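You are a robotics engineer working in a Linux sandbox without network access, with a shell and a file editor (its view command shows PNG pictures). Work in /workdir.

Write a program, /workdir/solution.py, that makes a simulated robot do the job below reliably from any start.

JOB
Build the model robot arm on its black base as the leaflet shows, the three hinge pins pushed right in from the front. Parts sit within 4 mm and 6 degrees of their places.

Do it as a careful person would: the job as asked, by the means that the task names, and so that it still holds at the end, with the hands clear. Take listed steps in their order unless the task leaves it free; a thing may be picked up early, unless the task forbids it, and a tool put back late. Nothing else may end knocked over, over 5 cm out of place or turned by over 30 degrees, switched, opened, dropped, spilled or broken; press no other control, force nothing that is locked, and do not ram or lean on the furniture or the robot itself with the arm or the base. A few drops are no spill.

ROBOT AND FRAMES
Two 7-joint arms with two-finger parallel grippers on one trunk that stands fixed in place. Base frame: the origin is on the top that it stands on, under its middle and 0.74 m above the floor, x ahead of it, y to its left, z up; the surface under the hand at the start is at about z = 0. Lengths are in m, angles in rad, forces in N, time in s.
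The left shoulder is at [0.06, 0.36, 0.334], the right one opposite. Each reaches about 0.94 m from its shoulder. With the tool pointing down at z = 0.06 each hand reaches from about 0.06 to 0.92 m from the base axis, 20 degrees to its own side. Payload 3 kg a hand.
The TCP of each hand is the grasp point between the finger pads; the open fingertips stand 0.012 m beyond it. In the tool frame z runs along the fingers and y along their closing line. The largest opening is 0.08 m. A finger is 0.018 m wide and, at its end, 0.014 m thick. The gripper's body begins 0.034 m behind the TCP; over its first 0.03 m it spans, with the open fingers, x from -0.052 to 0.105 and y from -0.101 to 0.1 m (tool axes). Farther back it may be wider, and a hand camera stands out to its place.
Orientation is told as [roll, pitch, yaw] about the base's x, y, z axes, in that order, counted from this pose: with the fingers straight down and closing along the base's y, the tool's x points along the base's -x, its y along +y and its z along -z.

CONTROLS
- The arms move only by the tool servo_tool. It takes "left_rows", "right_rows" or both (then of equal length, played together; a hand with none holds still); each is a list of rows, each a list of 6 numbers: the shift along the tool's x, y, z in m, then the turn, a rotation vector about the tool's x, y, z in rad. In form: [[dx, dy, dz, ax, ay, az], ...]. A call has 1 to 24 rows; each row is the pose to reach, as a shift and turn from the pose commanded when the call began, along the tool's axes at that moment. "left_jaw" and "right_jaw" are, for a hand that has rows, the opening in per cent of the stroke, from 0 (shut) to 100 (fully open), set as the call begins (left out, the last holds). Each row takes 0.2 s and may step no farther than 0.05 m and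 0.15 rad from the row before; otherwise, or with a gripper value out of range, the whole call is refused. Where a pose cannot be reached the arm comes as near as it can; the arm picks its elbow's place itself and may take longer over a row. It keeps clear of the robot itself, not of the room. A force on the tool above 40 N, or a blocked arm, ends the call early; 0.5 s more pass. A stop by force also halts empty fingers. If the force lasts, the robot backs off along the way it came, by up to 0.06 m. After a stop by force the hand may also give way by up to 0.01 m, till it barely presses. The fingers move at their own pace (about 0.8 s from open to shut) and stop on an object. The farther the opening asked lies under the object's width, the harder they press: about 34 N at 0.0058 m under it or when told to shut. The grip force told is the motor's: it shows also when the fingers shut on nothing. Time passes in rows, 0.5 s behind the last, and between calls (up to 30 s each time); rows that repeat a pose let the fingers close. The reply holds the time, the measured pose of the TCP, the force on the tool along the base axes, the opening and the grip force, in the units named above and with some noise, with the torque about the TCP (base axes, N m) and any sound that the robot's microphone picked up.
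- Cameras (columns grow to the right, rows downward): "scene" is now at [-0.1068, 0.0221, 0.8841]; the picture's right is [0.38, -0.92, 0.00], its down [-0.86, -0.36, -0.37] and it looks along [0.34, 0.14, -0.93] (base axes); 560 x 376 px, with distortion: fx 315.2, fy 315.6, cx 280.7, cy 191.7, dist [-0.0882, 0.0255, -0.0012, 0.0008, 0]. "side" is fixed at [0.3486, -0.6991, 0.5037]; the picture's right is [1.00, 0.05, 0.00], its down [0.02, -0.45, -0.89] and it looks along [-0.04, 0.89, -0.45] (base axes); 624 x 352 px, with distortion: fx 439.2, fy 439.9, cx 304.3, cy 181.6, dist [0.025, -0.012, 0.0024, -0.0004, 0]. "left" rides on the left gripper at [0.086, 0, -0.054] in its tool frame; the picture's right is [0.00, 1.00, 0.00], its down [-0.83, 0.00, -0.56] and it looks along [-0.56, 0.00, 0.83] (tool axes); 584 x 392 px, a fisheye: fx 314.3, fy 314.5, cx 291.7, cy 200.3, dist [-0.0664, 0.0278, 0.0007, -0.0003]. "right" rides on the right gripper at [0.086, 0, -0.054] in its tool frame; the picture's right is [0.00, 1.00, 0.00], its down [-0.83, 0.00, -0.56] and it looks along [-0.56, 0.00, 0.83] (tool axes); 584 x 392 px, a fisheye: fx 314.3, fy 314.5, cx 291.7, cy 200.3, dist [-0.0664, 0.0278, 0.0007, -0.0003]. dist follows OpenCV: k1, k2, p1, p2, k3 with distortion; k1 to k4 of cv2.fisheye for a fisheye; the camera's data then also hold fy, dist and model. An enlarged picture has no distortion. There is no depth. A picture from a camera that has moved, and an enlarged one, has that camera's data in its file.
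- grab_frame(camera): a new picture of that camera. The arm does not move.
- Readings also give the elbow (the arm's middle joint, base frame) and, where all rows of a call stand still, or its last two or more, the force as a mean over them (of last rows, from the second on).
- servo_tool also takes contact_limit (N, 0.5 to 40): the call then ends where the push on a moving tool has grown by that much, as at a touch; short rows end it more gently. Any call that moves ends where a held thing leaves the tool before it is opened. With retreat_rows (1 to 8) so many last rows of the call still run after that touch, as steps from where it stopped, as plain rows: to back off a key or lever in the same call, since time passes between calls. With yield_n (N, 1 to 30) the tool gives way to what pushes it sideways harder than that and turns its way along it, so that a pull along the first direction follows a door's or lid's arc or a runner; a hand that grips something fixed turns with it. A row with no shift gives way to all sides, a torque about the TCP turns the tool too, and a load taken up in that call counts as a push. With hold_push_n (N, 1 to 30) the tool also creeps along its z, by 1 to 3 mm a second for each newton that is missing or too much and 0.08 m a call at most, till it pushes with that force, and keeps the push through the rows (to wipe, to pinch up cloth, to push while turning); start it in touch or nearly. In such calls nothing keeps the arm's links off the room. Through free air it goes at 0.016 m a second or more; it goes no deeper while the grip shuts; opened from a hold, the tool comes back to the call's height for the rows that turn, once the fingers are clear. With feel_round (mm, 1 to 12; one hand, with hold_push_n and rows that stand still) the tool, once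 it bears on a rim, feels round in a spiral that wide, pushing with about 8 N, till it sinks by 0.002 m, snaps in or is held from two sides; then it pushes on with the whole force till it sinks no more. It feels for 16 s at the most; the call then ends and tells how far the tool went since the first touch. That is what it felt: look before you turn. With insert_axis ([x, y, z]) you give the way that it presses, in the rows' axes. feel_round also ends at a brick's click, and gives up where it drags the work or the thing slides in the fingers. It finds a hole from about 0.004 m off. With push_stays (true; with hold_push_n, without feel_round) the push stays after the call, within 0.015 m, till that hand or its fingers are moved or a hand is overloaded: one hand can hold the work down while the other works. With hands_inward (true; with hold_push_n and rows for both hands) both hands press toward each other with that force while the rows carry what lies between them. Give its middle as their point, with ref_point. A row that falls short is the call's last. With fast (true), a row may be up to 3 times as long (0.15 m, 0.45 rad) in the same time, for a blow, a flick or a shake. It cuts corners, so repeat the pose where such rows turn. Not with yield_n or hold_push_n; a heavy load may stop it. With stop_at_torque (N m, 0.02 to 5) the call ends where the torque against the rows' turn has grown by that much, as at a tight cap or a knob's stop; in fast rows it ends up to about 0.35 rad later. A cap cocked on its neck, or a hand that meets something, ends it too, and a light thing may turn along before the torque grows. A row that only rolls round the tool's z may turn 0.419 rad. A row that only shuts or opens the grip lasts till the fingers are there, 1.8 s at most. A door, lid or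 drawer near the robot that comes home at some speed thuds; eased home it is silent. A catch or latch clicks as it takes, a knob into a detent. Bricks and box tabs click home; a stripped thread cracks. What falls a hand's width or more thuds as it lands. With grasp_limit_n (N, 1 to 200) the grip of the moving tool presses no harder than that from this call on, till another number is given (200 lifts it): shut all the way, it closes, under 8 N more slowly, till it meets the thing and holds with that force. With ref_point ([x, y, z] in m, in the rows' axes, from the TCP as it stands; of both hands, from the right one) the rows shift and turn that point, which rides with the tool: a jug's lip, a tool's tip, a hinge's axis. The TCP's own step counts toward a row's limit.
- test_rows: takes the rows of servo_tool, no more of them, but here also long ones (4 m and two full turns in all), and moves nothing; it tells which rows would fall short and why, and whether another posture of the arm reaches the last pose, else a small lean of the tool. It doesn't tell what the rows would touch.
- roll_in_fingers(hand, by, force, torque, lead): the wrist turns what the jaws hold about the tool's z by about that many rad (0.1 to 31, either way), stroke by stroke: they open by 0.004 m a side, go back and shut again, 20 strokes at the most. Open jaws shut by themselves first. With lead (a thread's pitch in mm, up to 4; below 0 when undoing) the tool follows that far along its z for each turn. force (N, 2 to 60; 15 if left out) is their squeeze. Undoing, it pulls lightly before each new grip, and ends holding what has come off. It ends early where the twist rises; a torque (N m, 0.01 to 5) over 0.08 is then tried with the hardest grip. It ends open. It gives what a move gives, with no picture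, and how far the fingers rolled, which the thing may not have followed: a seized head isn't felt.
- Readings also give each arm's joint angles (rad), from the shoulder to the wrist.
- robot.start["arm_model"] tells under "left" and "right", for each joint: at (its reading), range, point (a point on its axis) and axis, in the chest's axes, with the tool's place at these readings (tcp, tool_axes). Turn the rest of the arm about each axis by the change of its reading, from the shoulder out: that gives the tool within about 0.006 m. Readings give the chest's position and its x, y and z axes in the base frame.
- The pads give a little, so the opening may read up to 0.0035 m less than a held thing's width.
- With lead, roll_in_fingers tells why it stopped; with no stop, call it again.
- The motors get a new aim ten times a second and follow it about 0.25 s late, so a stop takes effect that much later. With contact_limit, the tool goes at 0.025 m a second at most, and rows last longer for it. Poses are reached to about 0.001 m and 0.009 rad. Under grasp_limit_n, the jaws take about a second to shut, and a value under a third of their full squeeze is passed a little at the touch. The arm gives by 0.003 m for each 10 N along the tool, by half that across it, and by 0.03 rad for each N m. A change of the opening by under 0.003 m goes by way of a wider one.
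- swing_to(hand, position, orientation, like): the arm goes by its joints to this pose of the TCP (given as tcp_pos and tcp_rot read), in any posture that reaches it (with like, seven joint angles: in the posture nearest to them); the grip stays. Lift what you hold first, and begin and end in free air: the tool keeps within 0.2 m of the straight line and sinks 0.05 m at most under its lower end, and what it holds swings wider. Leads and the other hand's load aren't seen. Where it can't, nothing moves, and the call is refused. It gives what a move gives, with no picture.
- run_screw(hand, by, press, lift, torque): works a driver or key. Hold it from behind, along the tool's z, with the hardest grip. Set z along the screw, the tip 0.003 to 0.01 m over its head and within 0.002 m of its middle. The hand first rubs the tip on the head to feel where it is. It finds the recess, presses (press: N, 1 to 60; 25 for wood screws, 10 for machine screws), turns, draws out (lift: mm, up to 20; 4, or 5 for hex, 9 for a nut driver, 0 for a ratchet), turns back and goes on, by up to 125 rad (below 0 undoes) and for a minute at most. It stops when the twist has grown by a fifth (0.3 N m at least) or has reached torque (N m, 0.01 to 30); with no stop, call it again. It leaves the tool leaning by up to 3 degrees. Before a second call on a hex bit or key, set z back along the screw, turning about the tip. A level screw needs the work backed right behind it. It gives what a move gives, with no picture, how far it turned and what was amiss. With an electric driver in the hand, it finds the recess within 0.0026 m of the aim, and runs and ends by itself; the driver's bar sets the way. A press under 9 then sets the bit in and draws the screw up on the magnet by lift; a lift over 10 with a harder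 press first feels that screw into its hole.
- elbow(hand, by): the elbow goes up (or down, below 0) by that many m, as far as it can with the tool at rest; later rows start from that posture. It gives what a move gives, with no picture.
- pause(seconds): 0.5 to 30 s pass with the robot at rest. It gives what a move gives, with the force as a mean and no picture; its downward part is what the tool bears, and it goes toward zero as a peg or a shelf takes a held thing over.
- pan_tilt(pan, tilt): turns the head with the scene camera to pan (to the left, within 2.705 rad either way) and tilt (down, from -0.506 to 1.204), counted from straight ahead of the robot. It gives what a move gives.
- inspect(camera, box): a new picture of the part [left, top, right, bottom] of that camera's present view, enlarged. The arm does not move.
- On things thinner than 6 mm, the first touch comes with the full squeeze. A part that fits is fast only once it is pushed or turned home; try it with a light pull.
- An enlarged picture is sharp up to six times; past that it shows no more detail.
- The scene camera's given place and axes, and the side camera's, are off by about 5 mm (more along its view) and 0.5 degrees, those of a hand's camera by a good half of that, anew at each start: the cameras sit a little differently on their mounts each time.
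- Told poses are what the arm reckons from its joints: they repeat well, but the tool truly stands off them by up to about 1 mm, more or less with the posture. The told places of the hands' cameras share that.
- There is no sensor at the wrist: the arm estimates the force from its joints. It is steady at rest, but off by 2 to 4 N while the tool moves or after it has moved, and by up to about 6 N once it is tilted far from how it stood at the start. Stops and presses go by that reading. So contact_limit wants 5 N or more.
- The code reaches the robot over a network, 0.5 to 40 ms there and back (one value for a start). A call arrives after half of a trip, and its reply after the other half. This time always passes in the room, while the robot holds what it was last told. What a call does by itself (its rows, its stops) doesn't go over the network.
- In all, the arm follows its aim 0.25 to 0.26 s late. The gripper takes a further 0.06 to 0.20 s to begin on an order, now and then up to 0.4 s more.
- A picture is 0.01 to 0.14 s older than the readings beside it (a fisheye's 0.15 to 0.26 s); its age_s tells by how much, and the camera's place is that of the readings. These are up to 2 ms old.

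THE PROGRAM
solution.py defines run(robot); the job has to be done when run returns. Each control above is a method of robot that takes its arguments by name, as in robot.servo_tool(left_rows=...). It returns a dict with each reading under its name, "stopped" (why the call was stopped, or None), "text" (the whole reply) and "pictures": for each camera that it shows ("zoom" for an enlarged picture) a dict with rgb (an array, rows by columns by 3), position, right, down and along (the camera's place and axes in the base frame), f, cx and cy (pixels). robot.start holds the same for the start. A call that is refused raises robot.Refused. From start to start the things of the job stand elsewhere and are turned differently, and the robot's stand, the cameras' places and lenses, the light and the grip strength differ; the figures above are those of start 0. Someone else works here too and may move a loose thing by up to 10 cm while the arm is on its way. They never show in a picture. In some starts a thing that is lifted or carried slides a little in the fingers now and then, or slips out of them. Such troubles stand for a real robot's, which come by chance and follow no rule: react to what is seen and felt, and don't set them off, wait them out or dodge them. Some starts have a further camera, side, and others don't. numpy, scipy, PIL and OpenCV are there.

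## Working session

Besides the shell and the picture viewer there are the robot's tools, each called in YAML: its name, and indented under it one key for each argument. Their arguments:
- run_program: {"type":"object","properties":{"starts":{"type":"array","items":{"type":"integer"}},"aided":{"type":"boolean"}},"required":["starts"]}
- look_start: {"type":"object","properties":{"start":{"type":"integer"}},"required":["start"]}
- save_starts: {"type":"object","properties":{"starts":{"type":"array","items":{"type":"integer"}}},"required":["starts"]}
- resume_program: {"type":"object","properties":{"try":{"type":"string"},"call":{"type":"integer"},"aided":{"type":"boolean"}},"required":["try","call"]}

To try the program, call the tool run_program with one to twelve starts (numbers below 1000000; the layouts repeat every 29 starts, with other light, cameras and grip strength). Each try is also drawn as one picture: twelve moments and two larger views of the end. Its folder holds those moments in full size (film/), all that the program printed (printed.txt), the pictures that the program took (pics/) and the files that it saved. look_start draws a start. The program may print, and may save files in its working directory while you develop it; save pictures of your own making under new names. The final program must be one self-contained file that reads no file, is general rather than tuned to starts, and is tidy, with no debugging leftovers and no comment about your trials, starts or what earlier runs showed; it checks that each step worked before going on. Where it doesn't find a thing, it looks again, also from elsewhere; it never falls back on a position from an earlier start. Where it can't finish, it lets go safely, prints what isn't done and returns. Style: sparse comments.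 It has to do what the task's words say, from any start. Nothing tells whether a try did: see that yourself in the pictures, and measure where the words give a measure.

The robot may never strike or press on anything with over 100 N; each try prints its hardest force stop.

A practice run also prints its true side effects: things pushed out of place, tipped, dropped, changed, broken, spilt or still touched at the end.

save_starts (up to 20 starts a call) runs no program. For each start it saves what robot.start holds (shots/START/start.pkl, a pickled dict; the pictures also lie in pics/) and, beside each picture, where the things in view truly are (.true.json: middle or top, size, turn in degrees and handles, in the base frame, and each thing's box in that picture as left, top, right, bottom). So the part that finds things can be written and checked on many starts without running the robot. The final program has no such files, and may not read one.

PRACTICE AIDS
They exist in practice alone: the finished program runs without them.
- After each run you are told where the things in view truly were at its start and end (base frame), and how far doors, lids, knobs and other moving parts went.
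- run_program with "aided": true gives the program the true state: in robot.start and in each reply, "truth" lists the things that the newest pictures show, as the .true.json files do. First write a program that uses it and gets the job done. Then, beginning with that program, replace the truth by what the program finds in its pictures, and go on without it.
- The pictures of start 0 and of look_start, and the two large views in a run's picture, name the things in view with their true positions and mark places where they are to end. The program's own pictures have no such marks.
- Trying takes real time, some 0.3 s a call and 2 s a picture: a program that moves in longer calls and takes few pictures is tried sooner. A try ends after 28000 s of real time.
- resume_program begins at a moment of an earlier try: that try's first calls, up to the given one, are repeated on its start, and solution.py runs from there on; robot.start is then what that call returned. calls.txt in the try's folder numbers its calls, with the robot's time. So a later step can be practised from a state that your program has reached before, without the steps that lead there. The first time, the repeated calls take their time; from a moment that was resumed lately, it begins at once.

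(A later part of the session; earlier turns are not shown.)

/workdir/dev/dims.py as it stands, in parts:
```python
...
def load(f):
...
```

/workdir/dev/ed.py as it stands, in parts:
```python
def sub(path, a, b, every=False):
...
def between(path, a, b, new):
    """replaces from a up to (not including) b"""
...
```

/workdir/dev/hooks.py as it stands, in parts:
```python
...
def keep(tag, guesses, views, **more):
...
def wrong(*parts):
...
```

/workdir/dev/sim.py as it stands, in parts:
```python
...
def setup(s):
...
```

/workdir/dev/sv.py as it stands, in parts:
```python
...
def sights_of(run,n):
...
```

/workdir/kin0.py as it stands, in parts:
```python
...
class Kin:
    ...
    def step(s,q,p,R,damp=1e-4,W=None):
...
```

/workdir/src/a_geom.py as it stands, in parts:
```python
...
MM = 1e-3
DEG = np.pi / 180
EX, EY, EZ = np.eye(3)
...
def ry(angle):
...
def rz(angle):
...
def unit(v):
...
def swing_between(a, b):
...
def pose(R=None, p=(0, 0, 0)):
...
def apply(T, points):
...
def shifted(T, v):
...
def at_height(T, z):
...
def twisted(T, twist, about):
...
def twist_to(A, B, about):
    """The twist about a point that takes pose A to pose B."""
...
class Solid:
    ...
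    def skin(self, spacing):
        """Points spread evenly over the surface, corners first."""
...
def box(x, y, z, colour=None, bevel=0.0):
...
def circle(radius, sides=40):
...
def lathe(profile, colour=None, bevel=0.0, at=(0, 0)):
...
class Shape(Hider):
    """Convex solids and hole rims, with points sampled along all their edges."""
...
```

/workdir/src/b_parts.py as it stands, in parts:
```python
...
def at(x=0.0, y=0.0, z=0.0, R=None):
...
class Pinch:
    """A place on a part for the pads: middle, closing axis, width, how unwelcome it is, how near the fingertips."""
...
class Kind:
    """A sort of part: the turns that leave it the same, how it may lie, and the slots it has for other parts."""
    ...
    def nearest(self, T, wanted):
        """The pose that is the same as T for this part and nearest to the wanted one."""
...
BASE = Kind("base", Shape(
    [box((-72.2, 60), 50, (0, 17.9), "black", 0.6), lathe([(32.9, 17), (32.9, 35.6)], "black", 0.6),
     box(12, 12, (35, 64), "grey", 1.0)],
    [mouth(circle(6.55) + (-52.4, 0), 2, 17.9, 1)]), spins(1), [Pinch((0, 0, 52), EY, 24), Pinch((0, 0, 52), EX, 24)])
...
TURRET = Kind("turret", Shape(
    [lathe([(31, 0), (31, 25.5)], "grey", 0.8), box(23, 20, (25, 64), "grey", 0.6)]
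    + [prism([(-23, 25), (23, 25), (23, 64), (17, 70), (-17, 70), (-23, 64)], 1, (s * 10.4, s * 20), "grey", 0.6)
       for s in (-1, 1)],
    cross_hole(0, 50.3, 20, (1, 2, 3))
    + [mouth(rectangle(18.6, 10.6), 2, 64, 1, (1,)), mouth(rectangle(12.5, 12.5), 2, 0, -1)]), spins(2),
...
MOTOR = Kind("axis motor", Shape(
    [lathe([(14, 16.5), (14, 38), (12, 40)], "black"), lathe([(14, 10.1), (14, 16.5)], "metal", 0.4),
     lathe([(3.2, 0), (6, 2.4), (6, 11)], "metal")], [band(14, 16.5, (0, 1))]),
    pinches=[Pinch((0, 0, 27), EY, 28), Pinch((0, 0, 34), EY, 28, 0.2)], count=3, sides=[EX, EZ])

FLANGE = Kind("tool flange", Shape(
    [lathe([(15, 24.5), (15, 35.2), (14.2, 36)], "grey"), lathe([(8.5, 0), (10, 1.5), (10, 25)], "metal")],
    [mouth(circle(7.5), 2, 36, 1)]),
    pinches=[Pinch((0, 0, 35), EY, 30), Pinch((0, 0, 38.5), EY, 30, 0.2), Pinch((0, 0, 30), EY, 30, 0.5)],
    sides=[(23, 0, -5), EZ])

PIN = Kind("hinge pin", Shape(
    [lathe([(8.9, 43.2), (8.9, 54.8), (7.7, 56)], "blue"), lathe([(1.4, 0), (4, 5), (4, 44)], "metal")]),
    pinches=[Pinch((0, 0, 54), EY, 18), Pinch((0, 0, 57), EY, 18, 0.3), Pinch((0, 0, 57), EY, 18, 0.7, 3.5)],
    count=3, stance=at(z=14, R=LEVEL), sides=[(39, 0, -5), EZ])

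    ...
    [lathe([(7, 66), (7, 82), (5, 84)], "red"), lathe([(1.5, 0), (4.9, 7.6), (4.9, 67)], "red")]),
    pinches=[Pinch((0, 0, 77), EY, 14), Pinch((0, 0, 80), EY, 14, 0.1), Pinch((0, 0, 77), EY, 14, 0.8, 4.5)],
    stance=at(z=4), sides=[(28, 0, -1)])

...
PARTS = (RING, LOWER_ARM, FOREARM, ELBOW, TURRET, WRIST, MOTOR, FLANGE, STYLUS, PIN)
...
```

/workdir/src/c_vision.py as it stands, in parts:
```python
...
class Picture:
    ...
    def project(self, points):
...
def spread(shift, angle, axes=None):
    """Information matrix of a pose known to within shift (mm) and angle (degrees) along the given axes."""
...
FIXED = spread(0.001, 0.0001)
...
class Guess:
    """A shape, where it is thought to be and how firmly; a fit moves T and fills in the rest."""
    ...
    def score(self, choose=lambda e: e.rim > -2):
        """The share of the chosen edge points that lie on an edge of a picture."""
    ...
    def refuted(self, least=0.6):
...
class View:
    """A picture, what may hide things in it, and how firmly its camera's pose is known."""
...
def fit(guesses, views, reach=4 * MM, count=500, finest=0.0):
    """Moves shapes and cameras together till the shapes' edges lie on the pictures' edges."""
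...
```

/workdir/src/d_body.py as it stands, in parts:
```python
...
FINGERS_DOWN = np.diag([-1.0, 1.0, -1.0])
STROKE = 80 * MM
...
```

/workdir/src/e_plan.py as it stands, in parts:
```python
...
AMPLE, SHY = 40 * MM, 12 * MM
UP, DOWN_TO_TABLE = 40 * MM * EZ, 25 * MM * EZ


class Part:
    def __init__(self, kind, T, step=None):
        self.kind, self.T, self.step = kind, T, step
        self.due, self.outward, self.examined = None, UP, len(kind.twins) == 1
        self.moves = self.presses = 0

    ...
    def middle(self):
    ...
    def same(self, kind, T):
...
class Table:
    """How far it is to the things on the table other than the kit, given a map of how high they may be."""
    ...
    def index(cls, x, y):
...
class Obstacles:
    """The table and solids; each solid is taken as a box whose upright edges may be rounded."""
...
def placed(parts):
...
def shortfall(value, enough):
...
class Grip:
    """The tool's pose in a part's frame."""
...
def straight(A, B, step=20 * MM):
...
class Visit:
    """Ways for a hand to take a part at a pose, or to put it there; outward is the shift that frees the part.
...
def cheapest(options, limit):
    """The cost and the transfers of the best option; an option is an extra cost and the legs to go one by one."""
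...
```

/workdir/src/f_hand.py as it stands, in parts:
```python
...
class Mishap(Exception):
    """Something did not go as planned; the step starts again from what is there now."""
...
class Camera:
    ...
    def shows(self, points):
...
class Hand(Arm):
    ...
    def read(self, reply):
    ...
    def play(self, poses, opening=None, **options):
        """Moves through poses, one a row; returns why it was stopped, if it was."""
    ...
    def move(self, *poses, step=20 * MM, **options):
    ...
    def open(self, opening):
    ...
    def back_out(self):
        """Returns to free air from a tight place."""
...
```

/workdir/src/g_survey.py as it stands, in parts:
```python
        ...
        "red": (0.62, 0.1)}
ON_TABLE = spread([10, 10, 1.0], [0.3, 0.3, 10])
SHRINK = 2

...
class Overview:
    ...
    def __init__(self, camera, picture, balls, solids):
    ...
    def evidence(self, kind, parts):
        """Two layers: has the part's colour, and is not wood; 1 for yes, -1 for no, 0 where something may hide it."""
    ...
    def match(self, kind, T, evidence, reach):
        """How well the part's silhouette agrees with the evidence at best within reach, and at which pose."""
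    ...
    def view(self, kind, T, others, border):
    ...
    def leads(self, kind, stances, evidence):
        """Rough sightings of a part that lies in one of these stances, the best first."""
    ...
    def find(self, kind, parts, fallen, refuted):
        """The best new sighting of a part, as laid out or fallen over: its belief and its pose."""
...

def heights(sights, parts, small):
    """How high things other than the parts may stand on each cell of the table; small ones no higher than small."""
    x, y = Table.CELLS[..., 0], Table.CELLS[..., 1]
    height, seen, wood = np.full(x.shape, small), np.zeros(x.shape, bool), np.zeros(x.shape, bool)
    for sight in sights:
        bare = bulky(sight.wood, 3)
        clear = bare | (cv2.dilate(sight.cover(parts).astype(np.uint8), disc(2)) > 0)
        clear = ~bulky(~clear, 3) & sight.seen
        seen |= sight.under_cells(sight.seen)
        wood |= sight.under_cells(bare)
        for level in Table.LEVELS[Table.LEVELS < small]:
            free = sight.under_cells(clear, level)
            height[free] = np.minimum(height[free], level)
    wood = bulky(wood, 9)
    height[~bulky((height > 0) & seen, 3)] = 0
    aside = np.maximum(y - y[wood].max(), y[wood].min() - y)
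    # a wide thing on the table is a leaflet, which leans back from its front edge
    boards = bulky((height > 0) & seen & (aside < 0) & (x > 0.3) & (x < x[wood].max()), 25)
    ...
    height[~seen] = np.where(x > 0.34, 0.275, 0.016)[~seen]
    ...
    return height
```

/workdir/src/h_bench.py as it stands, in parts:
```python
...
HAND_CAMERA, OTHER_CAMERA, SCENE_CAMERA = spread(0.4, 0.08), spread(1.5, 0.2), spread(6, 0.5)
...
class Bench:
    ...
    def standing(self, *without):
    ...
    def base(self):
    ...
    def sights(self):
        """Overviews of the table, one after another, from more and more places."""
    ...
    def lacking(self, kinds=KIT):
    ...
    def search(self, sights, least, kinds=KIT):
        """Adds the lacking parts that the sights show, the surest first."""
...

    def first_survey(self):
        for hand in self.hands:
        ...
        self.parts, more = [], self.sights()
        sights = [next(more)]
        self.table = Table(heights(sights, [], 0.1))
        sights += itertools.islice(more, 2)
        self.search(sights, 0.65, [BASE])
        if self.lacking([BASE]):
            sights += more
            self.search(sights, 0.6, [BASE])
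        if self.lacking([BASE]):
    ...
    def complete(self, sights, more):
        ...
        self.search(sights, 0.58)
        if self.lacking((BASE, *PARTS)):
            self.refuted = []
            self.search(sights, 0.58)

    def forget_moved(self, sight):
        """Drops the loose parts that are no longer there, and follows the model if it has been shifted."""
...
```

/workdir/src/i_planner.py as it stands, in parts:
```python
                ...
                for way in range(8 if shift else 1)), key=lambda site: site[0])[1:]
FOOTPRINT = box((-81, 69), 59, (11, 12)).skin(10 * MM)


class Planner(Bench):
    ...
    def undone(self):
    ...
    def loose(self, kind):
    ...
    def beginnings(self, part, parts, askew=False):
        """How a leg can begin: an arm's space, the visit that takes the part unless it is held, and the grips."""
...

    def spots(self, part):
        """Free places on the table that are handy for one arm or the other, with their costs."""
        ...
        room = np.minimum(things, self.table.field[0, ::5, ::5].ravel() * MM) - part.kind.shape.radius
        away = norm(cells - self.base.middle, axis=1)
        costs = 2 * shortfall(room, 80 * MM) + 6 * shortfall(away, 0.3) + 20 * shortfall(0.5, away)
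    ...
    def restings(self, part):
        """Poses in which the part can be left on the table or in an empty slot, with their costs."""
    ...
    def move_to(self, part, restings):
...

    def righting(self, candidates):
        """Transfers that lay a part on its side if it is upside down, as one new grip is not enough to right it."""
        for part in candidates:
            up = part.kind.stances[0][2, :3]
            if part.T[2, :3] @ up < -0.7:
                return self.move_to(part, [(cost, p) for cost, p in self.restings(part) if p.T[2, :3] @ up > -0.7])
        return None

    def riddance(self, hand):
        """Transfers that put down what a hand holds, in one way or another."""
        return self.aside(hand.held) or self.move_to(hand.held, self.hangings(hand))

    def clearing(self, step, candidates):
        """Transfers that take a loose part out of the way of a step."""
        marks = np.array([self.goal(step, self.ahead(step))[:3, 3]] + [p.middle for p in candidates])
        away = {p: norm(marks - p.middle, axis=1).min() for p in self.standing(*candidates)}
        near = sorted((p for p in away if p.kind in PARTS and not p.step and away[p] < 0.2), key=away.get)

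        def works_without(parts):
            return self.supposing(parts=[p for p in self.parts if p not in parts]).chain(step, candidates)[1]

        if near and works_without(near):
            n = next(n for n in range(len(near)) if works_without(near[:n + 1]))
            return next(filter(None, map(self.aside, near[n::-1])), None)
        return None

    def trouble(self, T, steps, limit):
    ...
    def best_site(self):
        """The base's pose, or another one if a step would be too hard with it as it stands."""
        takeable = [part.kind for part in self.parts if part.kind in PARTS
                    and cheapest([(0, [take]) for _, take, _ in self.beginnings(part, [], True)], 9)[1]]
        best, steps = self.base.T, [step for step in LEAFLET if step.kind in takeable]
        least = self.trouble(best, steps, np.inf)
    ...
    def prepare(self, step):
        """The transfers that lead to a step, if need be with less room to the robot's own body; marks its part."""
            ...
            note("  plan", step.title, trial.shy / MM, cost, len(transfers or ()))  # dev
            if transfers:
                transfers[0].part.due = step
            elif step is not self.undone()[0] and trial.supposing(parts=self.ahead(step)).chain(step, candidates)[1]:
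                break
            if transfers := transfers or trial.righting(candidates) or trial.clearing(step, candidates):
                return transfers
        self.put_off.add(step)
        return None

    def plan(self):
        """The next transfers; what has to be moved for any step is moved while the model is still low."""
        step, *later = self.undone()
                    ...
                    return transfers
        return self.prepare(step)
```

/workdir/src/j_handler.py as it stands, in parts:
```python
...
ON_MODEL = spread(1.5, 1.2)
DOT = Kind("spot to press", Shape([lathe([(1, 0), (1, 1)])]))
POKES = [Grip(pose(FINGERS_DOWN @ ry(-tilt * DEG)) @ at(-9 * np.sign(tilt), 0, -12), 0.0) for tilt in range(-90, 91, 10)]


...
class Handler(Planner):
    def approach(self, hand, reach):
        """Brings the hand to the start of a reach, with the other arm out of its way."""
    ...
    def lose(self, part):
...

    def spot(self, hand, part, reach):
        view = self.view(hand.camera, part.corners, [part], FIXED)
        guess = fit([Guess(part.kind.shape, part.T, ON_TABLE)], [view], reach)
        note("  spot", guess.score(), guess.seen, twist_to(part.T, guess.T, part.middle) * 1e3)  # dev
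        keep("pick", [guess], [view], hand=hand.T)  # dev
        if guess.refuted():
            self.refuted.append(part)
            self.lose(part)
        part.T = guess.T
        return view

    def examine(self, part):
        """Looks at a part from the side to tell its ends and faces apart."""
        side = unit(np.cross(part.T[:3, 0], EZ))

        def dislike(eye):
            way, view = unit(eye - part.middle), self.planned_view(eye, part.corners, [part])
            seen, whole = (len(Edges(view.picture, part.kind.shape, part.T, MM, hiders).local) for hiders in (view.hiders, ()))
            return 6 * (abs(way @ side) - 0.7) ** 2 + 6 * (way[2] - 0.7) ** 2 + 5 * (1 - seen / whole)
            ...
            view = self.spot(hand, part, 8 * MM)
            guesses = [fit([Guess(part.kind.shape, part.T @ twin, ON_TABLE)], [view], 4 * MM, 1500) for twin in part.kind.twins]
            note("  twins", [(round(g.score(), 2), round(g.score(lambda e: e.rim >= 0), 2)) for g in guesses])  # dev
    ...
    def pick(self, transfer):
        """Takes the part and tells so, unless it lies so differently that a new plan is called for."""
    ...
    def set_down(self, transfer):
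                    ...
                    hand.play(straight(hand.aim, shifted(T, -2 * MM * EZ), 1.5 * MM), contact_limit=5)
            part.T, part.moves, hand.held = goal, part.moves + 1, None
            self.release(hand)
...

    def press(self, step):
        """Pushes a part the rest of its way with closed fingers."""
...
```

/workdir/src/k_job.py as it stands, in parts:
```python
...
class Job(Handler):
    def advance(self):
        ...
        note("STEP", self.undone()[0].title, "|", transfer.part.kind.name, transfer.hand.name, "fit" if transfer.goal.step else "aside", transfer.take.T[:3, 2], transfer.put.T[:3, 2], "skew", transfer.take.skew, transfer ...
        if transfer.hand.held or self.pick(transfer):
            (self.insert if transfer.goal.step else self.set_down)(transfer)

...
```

```bash
cd /workdir && export OMP_NUM_THREADS=1 OPENBLAS_NUM_THREADS=1 && cat > /tmp/t3.py <<'E'
exec(open('/workdir/dev/sv.py').read())
PROPPED=spread(8,20)
S,P=sights_of('034_start1',2); kind=FLANGE
for s in S:
    ev=s.evidence(kind,P)
    L=[(a,Part(kind,T)) for a,T in s.leads(kind,range(len(kind.stances)),ev)]
    L=[(a,p) for a,p in L if norm(p.middle[:2]-(.29,-.1))<.03]
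    print(s.camera.name,len(L),[(round(a,2),int(np.arctan2(p.T[1,2],p.T[0,2])/DEG),int(p.T[2,2]*10),*(p.middle[:2]*1e3).astype(int).tolist()) for a,p in L if p.T[1,2]>.6 and p.T[0,2]<0 or a==L[0][0]])
T=pose(swing_between(EZ,unit(np.array([-.5,.8,-.35]))),(.29,-.101,.02))@pose(None,-kind.shape.middle); p=Part(kind,T)
SS=[s for s in S if s.picture.shows(p.corners).mean()>.7]
views=[s.view(kind,p.T,P,25*MM) for s in SS]
g=fit([Guess(kind.shape,T,PROPPED)],views,9*MM,120,4*MM); print(g.score(),g.seen,apply(g.T,kind.shape.middle),g.T[:3,2])
V=[View(v.picture,v.hiders,OTHER_CAMERA) for v in views]
g=fit([Guess(kind.shape,g.T,PROPPED)],V,4*MM,300);print(g.score(),g.seen,apply(g.T,kind.shape.middle),g.T[:3,2],[ (round(float(np.minimum(e.match(g.T,g.tolerance)[1]/.6,1).mean()),2),len(e.local)) for e in g.edges if len(e.local)])
ims=[]
for v,e in zip(V,g.edges):
    k=3;im=cv2.resize(v.picture.rgb.clip(0,255).astype(np.uint8)[...,::-1],None,fx=k,fy=k,interpolation=cv2.INTER_CUBIC).copy()
    for u in v.picture.project(apply(g.T,e.local)): cv2.circle(im,tuple(((u+.5)*k).astype(int).tolist()),1,(0,0,255),-1)
    ims.append(cv2.copyMakeBorder(im,0,500,0,500,0)[:360,:360])
cv2.imwrite('/tmp/crop.png',np.hstack(ims))
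E
python /tmp/t3.py
```

```text
scene 24 [(0.67, 29, 2, 280, -103), (0.47, 135, 2, 297, -104), (0.46, 105, 2, 295, -105), (0.45, 119, 2, 296, -104)]
left 0 []
right 50 [(0.7, 29, 2, 278, -100), (0.42, 105, 2, 291, -99), (0.42, 135, 2, 291, -99), (0.42, 119, 2, 290, -99), (0.42, 105, 2, 291, -99), (0.42, 135, 2, 291, -99), (0.41, 119, 2, 291, -98)]
left 0 []
left 0 []
right 26 [(0.78, -150, 2, 294, -87), (0.51, 105, 2, 290, -98), (0.51, 135, 2, 289, -98), (0.5, 119, 2, 285, -99)]
left 0 []
right 0 []
0.6944959996869442 286 [ 0.29  -0.101  0.019] [-0.444  0.846 -0.294]
0.6232923733491206 375 [ 0.29  -0.102  0.022] [-0.406  0.87  -0.281] [(0.77, 102), (0.48, 140), (0.66, 133)]
```

View /tmp/crop.png

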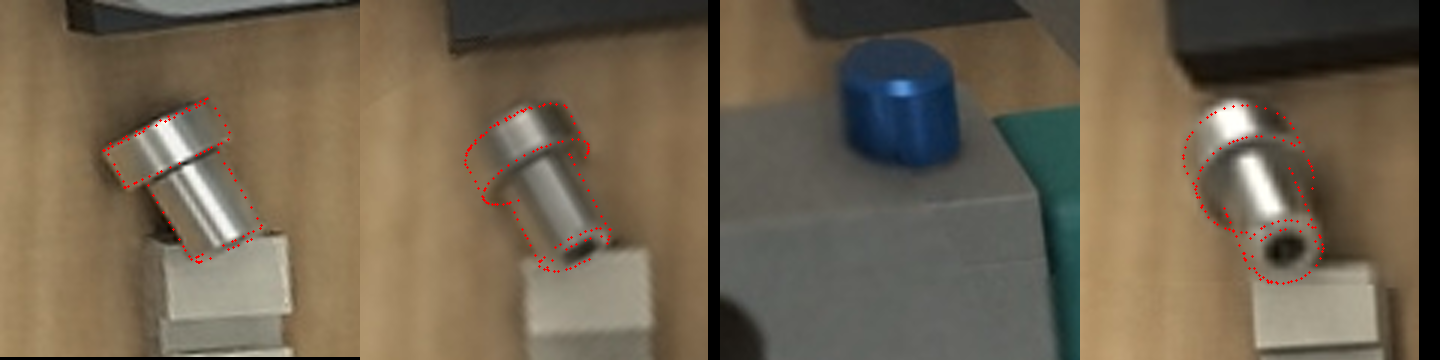

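```bash
cd /workdir && grep -n "colour" src/a_geom.py src/d_body.py src/e_plan.py | head -20; sed -n '/^class Shape/,$p' src/a_geom.py
```

```text
src/a_geom.py:122:    def __init__(self, corners, colour=None, bevel=0.0, rounding=0.0):
src/a_geom.py:123:        self.colour, self.bevel, self.rounding = colour, bevel * MM, rounding * MM
src/a_geom.py:167:def box(x, y, z, colour=None, bevel=0.0):
src/a_geom.py:169:    return Solid(list(itertools.product(x, y, z)), colour, bevel)
src/a_geom.py:189:def prism(outline, axis, levels, colour=None, bevel=0.0):
src/a_geom.py:190:    return Solid(np.vstack([lift(outline, axis, level) for level in levels]), colour, bevel)
src/a_geom.py:193:def lathe(profile, colour=None, bevel=0.0, at=(0, 0)):
src/a_geom.py:195:    return Solid(corners, colour, bevel, max(r for r, _ in profile))
src/a_geom.py:204:    """The line round a cylinder where its colour changes."""
class Shape(Hider):
    """Convex solids and hole rims, with points sampled along all their edges."""

    def __init__(self, solids, mouths=(), spacing=1.0 * MM):
        super().__init__(solids)
        self.mouths = mouths  # dev
        rows = []

        def add(a, b, n1, n2, bevel, hosts, steep, rim):
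            length = norm(b - a)
            trim = bevel if length > 6 * MM else 0
            n = max(1, round((length - 2 * trim) / spacing))
            along = (b - a) / length
            points = a + along * (trim + (np.arange(n)[:, None] + 0.5) / n * (length - 2 * trim))
            rest = np.r_[along, n1, n2, bevel, sum(1 << h for h in hosts), steep, rim, length / n]
            rows.append(np.c_[points, np.tile(rest, (n, 1))])

        for k, solid in enumerate(solids):
            for edge in solid.edges():
                add(*edge, solid.bevel, (k,), 0.12 if solid.bevel < 2 * MM else 1, -1)
        for k, (outline, normal, hosts, steep) in enumerate(mouths):
            for a, b, n in zip(outline, np.roll(outline, 1, axis=0), np.broadcast_to(normal, outline.shape)):
                add(a, b, n, n, 0.0, hosts, steep, k)
        rows = np.vstack(rows)
        hosts = rows[:, 13].astype(int)
        for k, solid in enumerate(solids):
            keep = (solid.distance(rows[:, :3]) > 0.08 * MM) | (hosts >> k & 1 > 0)
            rows, hosts = rows[keep], hosts[keep]
        self.points, self.tangent, self.n1, self.n2 = (rows[:, i:i + 3].copy() for i in (0, 3, 6, 9))
        self.bevel, self.steep, self.length = rows[:, 12], rows[:, 14], rows[:, 16]
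        self.hosts, self.rim = hosts, rows[:, 15].astype(int)
        self.bend = dot(self.n1, self.n2)
        self.luck = (np.arange(len(rows)) * 0.6180339887) % 1

    def distance(self, points):
        return np.min([s.distance(points) for s in self.solids], axis=0)

    def outline(self, eye, spacing):
        """Edge points seen from eye: place, tangent, outward normal (zero on inner edges) and rim number."""
        i = np.flatnonzero(self.luck * spacing < self.length)
        view = unit(eye - self.points[i])
        f1, f2 = dot(view, self.n1[i]), dot(view, self.n2[i])
        contour = f1 * f2 < 0
        inner = (np.minimum(f1, f2) > self.steep[i]) & ((self.bend[i] < 0.85) | (self.rim[i] >= 0))
        keep = contour | inner
        i, view, contour = i[keep], view[keep], contour[keep]
        mean = self.n1[i] + self.n2[i]
        across = unit(np.cross(self.tangent[i], view))
        across *= np.sign(dot(across, mean))[:, None]
        normal = np.where(contour[:, None], across, unit(mean))
        points = self.points[i] + self.bevel[i, None] * (normal - mean / (1 + self.bend[i, None]))
        seen = np.ones(len(i), bool)
        for k, solid in enumerate(self.solids):
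            test = seen & (self.hosts[i] >> k & 1 == 0)
            seen[test] = ~solid.hides(self.points[i[test]], eye)
        return points[seen], self.tangent[i[seen]], (normal * contour[:, None])[seen], self.rim[i[seen]]
```

```bash
cd /workdir && export OMP_NUM_THREADS=1 OPENBLAS_NUM_THREADS=1 && python - <<'E'
exec(open('dev/ed.py').read())
B='src/b_parts.py'
sub(B,'pinches=[Pinch((0, 0, 27), EY, 28), Pinch((0, 0, 34), EY, 28, 0.2)], count=3, sides=[EX, EZ])',
 'pinches=[Pinch((0, 0, 27), EY, 28), Pinch((0, 0, 34), EY, 28, 0.2), Pinch((0, 0, 20), EZ, 40, 2.0)],\n    count=3, sides=[EX, EZ])')
sub(B,'lathe([(8.5, 0), (10, 1.5), (10, 25)], "metal")],','lathe([(8.5, 0), (10, 1.5), (10, 25)], "grey")],')
sub(B,'Pinch((0, 0, 30), EY, 30, 0.5)],\n','Pinch((0, 0, 30), EY, 30, 0.5),\n             Pinch((0, 0, 12), EY, 20, 2.0), Pinch((0, 0, 18), EZ, 36, 2.0)],\n')
sub(B,'Pinch((0, 0, 57), EY, 18, 0.7, 3.5)],\n','Pinch((0, 0, 57), EY, 18, 0.7, 3.5),\n             Pinch((0, 0, 30), EY, 8, 2.5, 3.5)],\n')
sub(B,'Pinch((0, 0, 77), EY, 14, 0.8, 4.5)],\n','Pinch((0, 0, 77), EY, 14, 0.8, 4.5),\n             Pinch((0, 0, 45), EY, 9.8, 2.5, 4.5)],\n')
G='src/g_survey.py'
sub(G,'ON_TABLE = spread([10, 10, 1.0], [0.3, 0.3, 10])\n','')
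sub('src/e_plan.py','UP, DOWN_TO_TABLE = 40 * MM * EZ, 25 * MM * EZ\n','UP, DOWN_TO_TABLE = 40 * MM * EZ, 25 * MM * EZ\nON_TABLE, PROPPED = spread([10, 10, 1.0], [0.3, 0.3, 10]), spread(8, 20)\n')
sub('src/e_plan.py','''    def __init__(self, kind, T, step=None):
        self.kind, self.T, self.step = kind, T, step
''','''    def __init__(self, kind, T, step=None, prior=ON_TABLE):
        self.kind, self.T, self.step, self.prior = kind, T, step, prior
''')
sub(G,'def heights(sights, parts, small):','''def freely(kind, T, views, reach):
    """Fits a part that may lean on something or lie on top of it."""
    props = [(0, 0, 0, 0, 0, 0), (0, 0, 15, 0, 0, 0)] + [(0, 0, 6, *25 * rz(a * np.pi / 2) @ EX) for a in range(4)]
    starts = [twisted(T, twist, apply(T, kind.shape.middle)) for twist in props * np.repeat([MM, DEG], 3)]
    best = max((fit([Guess(kind.shape, S, PROPPED)], views, reach, 150, 4 * MM) for S in starts), key=Guess.score)
    return fit([Guess(kind.shape, best.T, PROPPED)], views, 4 * MM, finest=0 if len(views) == 1 else 4 * MM)


def heights(sights, parts, small):''')
H='src/h_bench.py'
sub(H,'''        if self.lacking((BASE, *PARTS)):
            self.refuted = []
            self.search(sights, 0.58)
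''','''        for kind in self.lacking(PARTS):
            self.search_propped(sights, kind)
        if self.lacking((BASE, *PARTS)):
            self.refuted = []
''')
sub(H,'''    def first_survey(self):''','''    def search_propped(self, sights, kind):
        """Adds a part that has come to rest on or against something, if the sights together bear it out."""
        leads = [(agree, Part(kind, T), sight) for sight in sights
                 for agree, T in sight.leads(kind, range(len(kind.stances)), sight.evidence(kind, self.parts))]
        leads = sorted((lead for lead in leads if self.table.room(*lead[1].middle[:, None]) > 0), key=lambda lead: -lead[0])
        quick = [fit([Guess(kind.shape, part.T, PROPPED)], [sight.view(kind, part.T, self.parts, 20 * MM)], 6 * MM, 120, 6 * MM)
                 for _, part, sight in leads[:200]]
        tried, found = self.parts + self.refuted, []
        for guess in sorted(quick, key=lambda guess: -guess.score()):
            views = [s.view(kind, guess.T, self.parts, 25 * MM) for s in sights if s.picture.shows(guess.about[None]).all()]
            if views and len(found) < 10 and not any(p.same(kind, guess.T) for p in tried):
                tried.append(Part(kind, guess.T))
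                found.append(freely(kind, guess.T, views, 9 * MM))
        found = [guess for guess in found if not any(p.same(kind, guess.T) for p in self.parts + self.refuted)]
        best = max(found, key=lambda guess: (guess.score() - 0.45) * guess.seen, default=None)
        note("  propped", kind.name, len(leads), [(round(g.score(), 2), g.seen, (apply(g.T, kind.shape.middle) * 1e3).round()) for g in found], best and best.T[:3, 2])  # dev
        if best and best.score() > 0.5:
            self.parts.append(Part(kind, best.T, prior=PROPPED))

    def first_survey(self):''')
sub(H,'''        sights = [next(more)]
        self.forget_moved(sights[0])
''','''        sights = [next(more)]
        for holder in [p for p in self.parts if p.kind.slots]:
            belief, T = sights[0].find(holder.kind, self.standing(holder), False, [])
            note("  holder", holder.kind.name, belief, belief and twist_to(holder.T, holder.kind.nearest(T, holder.T), holder.middle) * 1e3)  # dev
            holder.T = T if belief > 0.7 else holder.T
        self.forget_moved(sights[0])
''')
I='src/i_planner.py'
between(I,'    def spots(self, part):','        away = norm(cells - self.base.middle, axis=1)','''    def floor_room(self, places, part):
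        """How far it is from these places on the table to anything but the part."""
        things = Obstacles(None, placed(self.standing(part))).room(places * [1, 1, 0] + 8 * MM * EZ, ample=0.2)
        return np.minimum(things, self.table.field[(0, *Table.index(*places.T[:2]))] * MM)

    def spots(self, part):
        """Free places on the table that are handy for one arm or the other, with their costs."""
        cells = Table.CELLS[::5, ::5].reshape(-1, 3)
        room = self.floor_room(cells, part) - part.kind.shape.radius
''')
between(I,'    def righting(self, candidates):','    def riddance(self, hand):','''    def righting(self, candidates):
        """Transfers that lay a fallen part down anew, as one new grip may not be enough to right it."""
        for part in candidates:
            up = part.kind.stances[0][2, :3]
            if part.T[2, :3] @ up < 0.97 and part.moves < 2:
                return self.move_to(part, [(cost, p) for cost, p in self.restings(part) if p.T[2, :3] @ up > -0.7])
        return None

    def takeable(self, part, parts):
        return cheapest([(0, [take]) for _, take, _ in self.beginnings(part, parts, True)], 9)[1]

    def shoving(self, candidates):
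        """A stroke for closed fingers that pushes a part out of a corner where it cannot be gripped."""
        options = []
        for part in [p for p in candidates if not self.takeable(p, self.standing())]:
            spaces = self.spaces(self.standing(), part)
            for way in rz(np.arange(12) * np.pi / 6) @ EX:
                cost = shortfall(self.floor_room(part.middle + np.outer([0.5, 1, 1.5], SHOVE * way), part), 80 * MM).sum()
                end = part.middle + (SHOVE + ((part.corners - part.middle) @ way).min()) * way
                for extra, z in ((0, 5 * MM), (0.5, part.middle[2] + 4 * MM)):
                    spot = Part(DOT, at_height(pose(p=end), z))
                    options += [(2 * cost + extra, [(Visit(space, spot, -(SHOVE + 22 * MM) * way, False, POKES[5:-5]),)])
                                for space in spaces]
        return cheapest(options, 14)[1]

''')
sub(I,'''        takeable = [part.kind for part in self.parts if part.kind in PARTS
                    and cheapest([(0, [take]) for _, take, _ in self.beginnings(part, [], True)], 9)[1]]
''','''        takeable = [part.kind for part in self.parts if part.kind in PARTS and self.takeable(part, [])]
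''')
sub(I,'''        return self.prepare(step)
''','''        return self.prepare(step) or self.shoving(self.loose(step.kind))
''')
dot='''DOT = Kind("spot to press", Shape([lathe([(1, 0), (1, 1)])]))
POKES = [Grip(pose(FINGERS_DOWN @ ry(-tilt * DEG)) @ at(-9 * np.sign(tilt), 0, -12), 0.0) for tilt in range(-90, 91, 10)]
'''
J='src/j_handler.py'
sub(J,dot,'')
sub(I,'FOOTPRINT = box((-81, 69), 59, (11, 12)).skin(10 * MM)\n','FOOTPRINT = box((-81, 69), 59, (11, 12)).skin(10 * MM)\nSHOVE = 30 * MM\n'+dot)
between(J,'    def spot(self, hand, part, reach):','    def examine(self, part):','''    def spot(self, hand, part, reach):
        """Measures a part where it lies."""
        view = self.view(hand.camera, part.corners, [part], FIXED, 12 * MM)
        guess = fit([Guess(part.kind.shape, part.T, part.prior)], [view], reach)
        note("  spot", guess.score(), guess.seen, twist_to(part.T, guess.T, part.middle) * 1e3, wrong(Part(part.kind, guess.T)))  # dev
        if guess.score() < 0.85 and part.kind is not BASE:
            free = freely(part.kind, part.T, [view], 10 * MM)
            note("  freely", free.score(), free.seen, twist_to(part.T, free.T, part.middle) * 1e3, wrong(Part(part.kind, free.T)))  # dev
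            if free.seen > 30 and free.score() > max(guess.score() + 0.08, 0.7):
                guess, part.prior = free, PROPPED
        keep("pick", [guess], [view], hand=hand.T)  # dev
        if guess.refuted():
            self.refuted.append(part)
            self.lose(part)
        part.T = guess.T
        return view

''')
sub(J,'fit([Guess(part.kind.shape, part.T @ twin, ON_TABLE)]','fit([Guess(part.kind.shape, part.T @ twin, part.prior)]')
sub(J,'part.T, part.moves, hand.held = goal, part.moves + 1, None','part.T, part.prior, part.moves, hand.held = goal, ON_TABLE, part.moves + 1, None')
sub(J,'''        if transfers:
            hand, reach = transfers[0].hand, transfers[0].put
            hand.open(0.0)
            self.approach(hand, reach)
            hand.way_out = reach.before[::-1]
            hand.move(*reach.before[1:], reach.T, step=5 * MM, contact_limit=8)
            hand.play(straight(hand.aim, shifted(reach.T, travel * way), 1.2 * MM), contact_limit=4 + part.presses)
            hand.move(reach.T, step=3 * MM)
            hand.back_out()
            hand.open(STROKE)
''','''        if transfers:
            self.poke(transfers[0], travel * way, 4 + part.presses)
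''')
sub(J,'''    def press(self, step):''','''    def poke(self, transfer, beyond, force):
        """Takes closed fingers along a reach, and on beyond it till they push with that force."""
        hand, reach = transfer.hand, transfer.put
        hand.open(0.0)
        self.approach(hand, reach)
        hand.way_out = reach.before[::-1]
        hand.move(*reach.before[1:], reach.T, step=4 * MM, contact_limit=8)
        hand.play(straight(hand.aim, shifted(reach.T, beyond), 1.2 * MM), contact_limit=force)
        hand.move(reach.T, step=3 * MM)
        hand.back_out()
        hand.open(STROKE)

    def press(self, step):''')
sub('src/k_job.py','''        if transfer.hand.held or self.pick(transfer):
''','''        if transfer.part.kind is DOT:
            self.poke(transfer, np.zeros(3), 8)
            raise Mishap(f"the {self.undone()[0].title} had to be pushed clear")
        if transfer.hand.held or self.pick(transfer):
''')
E
grep -n "ON_TABLE" src/*.py | cut -c1-140; grep -n "truth" dev/mock.py | head -3
cat > /tmp/t4.py <<'E'
exec(open('/workdir/dev/sim.py').read())
VERB=1
def note(*a): print(*[f"{x:.2f}" if isinstance(x,(float,np.floating)) else x for x in a])
for run,n,kind in (('034_start1',2,FLANGE),('034_start68',2,PIN),('034_start68',2,MOTOR),('034_start1',2,TURRET),('034_start1',2,MOTOR)):
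    j=setup(int(run[9:])%29)
    S,P=sights_of(run,n); j.table=Table(pickle.load(open(f'/workdir/runs/{run}/map.pkl','rb'))[0])
    if run!='034_start1': P=[p for p in P if not(p.kind is kind and p.middle[2]<.03 and p.middle[1]<-.2)]
    j.parts=P
    t=time.time(); j.search_propped(S,kind); print(time.time()-t)
E
python /tmp/t4.py
```

```text
src/e_plan.py:7:ON_TABLE, PROPPED = spread([10, 10, 1.0], [0.3, 0.3, 10]), spread(8, 20)
src/e_plan.py:11:    def __init__(self, kind, T, step=None, prior=ON_TABLE):
src/g_survey.py:119:        return fit([Guess(kind.shape, T, ON_TABLE)], [self.view(kind, T, others, reach + 8 * MM)], reach, **options)
src/h_bench.py:227:        guesses = [Guess(p.kind.shape, p.T, spread(0.3, 0.1) if p.kind is BASE else ON_TABLE) for p in self.parts]
src/j_handler.py:269:            part.T, part.prior, part.moves, hand.held = goal, ON_TABLE, part.moves + 1, None
27:        r['truth']=[dict(name=p.kind.name,centre=p.middle) for p in s.parts if p.kind in (BASE,*PARTS)]
139:    print(a,b,'truth:',[st.title for st in LEAFLET if not m.j.fitted(st) or gap(st.kind.nearest(m.j.fitted(st).T,m.j.goal(st)),m.j.goal(st))[0]>.004],f'{time.process_time():.0f}s')
  propped tool flange 97 [(0.57, 383, array([290., -99.,  23.])), (0.35, 378, array([289., -87.,   4.])), (0.61, 377, array([ 285., -101.,   18.])), (0.41, 376, array([294., -98.,  13.])), (0.52, 400, array([ 289., -100.,   15.])), (0.43, 401, array([288., -99.,  10.])), (0.48, 444, array([291., -97.,  17.])), (0.62, 330, array([ 293., -102.,   10.])), (0.48, 373, array([288., -97.,  38.])), (0.45, 358, array([291., -96.,  15.]))] [-0.502  0.861 -0.083]
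3.524402141571045
  propped hinge pin 470 [(0.82, 313, array([ 310., -277.,   15.])), (0.56, 299, array([ 305., -287.,   14.])), (0.5, 277, array([ 305., -259.,   10.])), (0.55, 225, array([ 306., -262.,    9.])), (0.61, 311, array([ 299., -273.,   28.])), (0.74, 310, array([ 310., -278.,   14.])), (0.71, 301, array([ 309., -281.,   15.])), (0.68, 284, array([ 309., -280.,   12.])), (0.81, 305, array([ 310., -278.,   15.])), (0.28, 228, array([ 237., -507.,   28.]))] [-0.945  0.211 -0.25 ]
3.5170273780822754
  propped axis motor 305 [(0.22, 236, array([453.,  76.,  35.])), (0.25, 353, array([474., 106.,  19.])), (0.39, 22, array([ 594., -304.,   25.])), (0.72, 478, array([ 356., -286.,   16.])), (0.73, 488, array([ 356., -286.,   15.])), (0.32, 336, array([467.,  94.,  22.])), (0.5, 445, array([ 358., -291.,   24.])), (0.43, 414, array([ 354., -292.,   27.])), (0.44, 433, array([ 352., -294.,   20.])), (0.59, 411, array([ 351., -297.,   14.]))] [ 0.255 -0.967  0.01 ]
2.9426655769348145
  propped turret 105 [(0.39, 504, array([ 256., -666.,   45.])), (0.43, 515, array([ 255., -666.,   38.])), (0.39, 494, array([ 258., -657.,   41.])), (0.37, 508, array([ 245., -676.,   25.])), (0.39, 520, array([ 246., -675.,   32.])), (0.4, 478, array([ 252., -669.,   35.])), (0.32, 526, array([ 249., -671.,   32.])), (0.35, 509, array([ 247., -680.,   22.])), (0.35, 513, array([ 252., -664.,   50.])), (0.32, 422, array([ 245., -673.,   33.]))] [0.161 0.102 0.982]
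5.7530810832977295
  propped axis motor 124 [(0.16, 372, array([ 234., -153.,   23.])), (0.21, 344, array([163.,  77.,   9.])), (0.19, 328, array([172.,  82.,   4.])), (0.51, 189, array([373.,  -0.,  34.])), (0.27, 144, array([366.,  15.,  32.])), (0.43, 133, array([371.,   3.,  27.])), (0.56, 110, array([376.,  -1.,  20.])), (0.24, 365, array([ 227., -137.,   26.])), (0.35, 127, array([377.,  25.,  22.])), (0.69, 189, array([ 396., -678.,   11.]))] [0.368 0.452 0.813]
2.7332823276519775
```

```bash
cd /workdir; wc -l src/*.py dev/hooks.py; cat build.py; cat dev/lint.py | head -40
```

```text
   277 src/a_geom.py
   165 src/b_parts.py
   238 src/c_vision.py
   167 src/d_body.py
   441 src/e_plan.py
   185 src/f_hand.py
   204 src/g_survey.py
   331 src/h_bench.py
   266 src/i_planner.py
   345 src/j_handler.py
    88 src/k_job.py
    54 dev/hooks.py
  2761 total
import glob,sys
dev=len(sys.argv)>1
text=''.join(open(f).read() for f in sorted(glob.glob('/workdir/src/*.py')))
if dev: text+='\n\n'+open('/workdir/dev/hooks.py').read()+''.join(open(f).read() for f in sys.argv[2:])
else: text=''.join(l for l in text.splitlines(True) if not l.rstrip().endswith('# dev'))
compile(text,'solution.py','exec'); open('/workdir/solution.py','w').write(text); print(len(text.splitlines()),'lines')
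import ast,sys,builtins,dis,types,re
src=open('/workdir/solution.py').read()
tree=ast.parse(src)
code=compile(src,'solution.py','exec')
glob=set(dir(builtins))
for i in dis.get_instructions(code):
    if i.opname in('STORE_NAME','STORE_GLOBAL'): glob.add(i.argval)
used=set()
def walk(c):
    for i in dis.get_instructions(c):
        if i.opname in('LOAD_GLOBAL',):
            used.add(i.argval)
            if i.argval not in glob: print('undefined',i.argval,c.co_name,i.positions.lineno)
        if i.opname=='LOAD_NAME': used.add(i.argval)
    for k in c.co_consts:
        if isinstance(k,types.CodeType): walk(k)
walk(code)
print('unused globals',sorted(g for g in glob-set(dir(builtins))-used))
stored=set(); loaded={}
for n in ast.walk(tree):
    if isinstance(n,ast.Attribute):
        if isinstance(n.ctx,ast.Store): stored.add(n.attr)
        else: loaded.setdefault(n.attr,n.lineno)
    if isinstance(n,ast.ClassDef):
        for b in n.body:
            if isinstance(b,ast.FunctionDef): stored.add(b.name)
            if isinstance(b,ast.Assign):
                for t in ast.walk(b):
                    if isinstance(t,ast.Name) and isinstance(t.ctx,ast.Store): stored.add(t.id)
import numpy as np, cv2, itertools, heapq
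known=set(dir(np))|set(dir(np.ndarray))|set(dir(cv2))|set(dir(np.linalg))|set(dir(list))|set(dir(dict))|set(dir(set))|set(dir(itertools))|set(dir(heapq))|set(dir(str))
print('foreign attrs',{k:v for k,v in loaded.items() if k not in stored and k not in known})
print('unused attrs',sorted(s for s in stored if s not in loaded and not s.startswith('__')))
print('long lines',sum(len(l)>120 for l in src.splitlines() if not l.endswith('# dev')))
```

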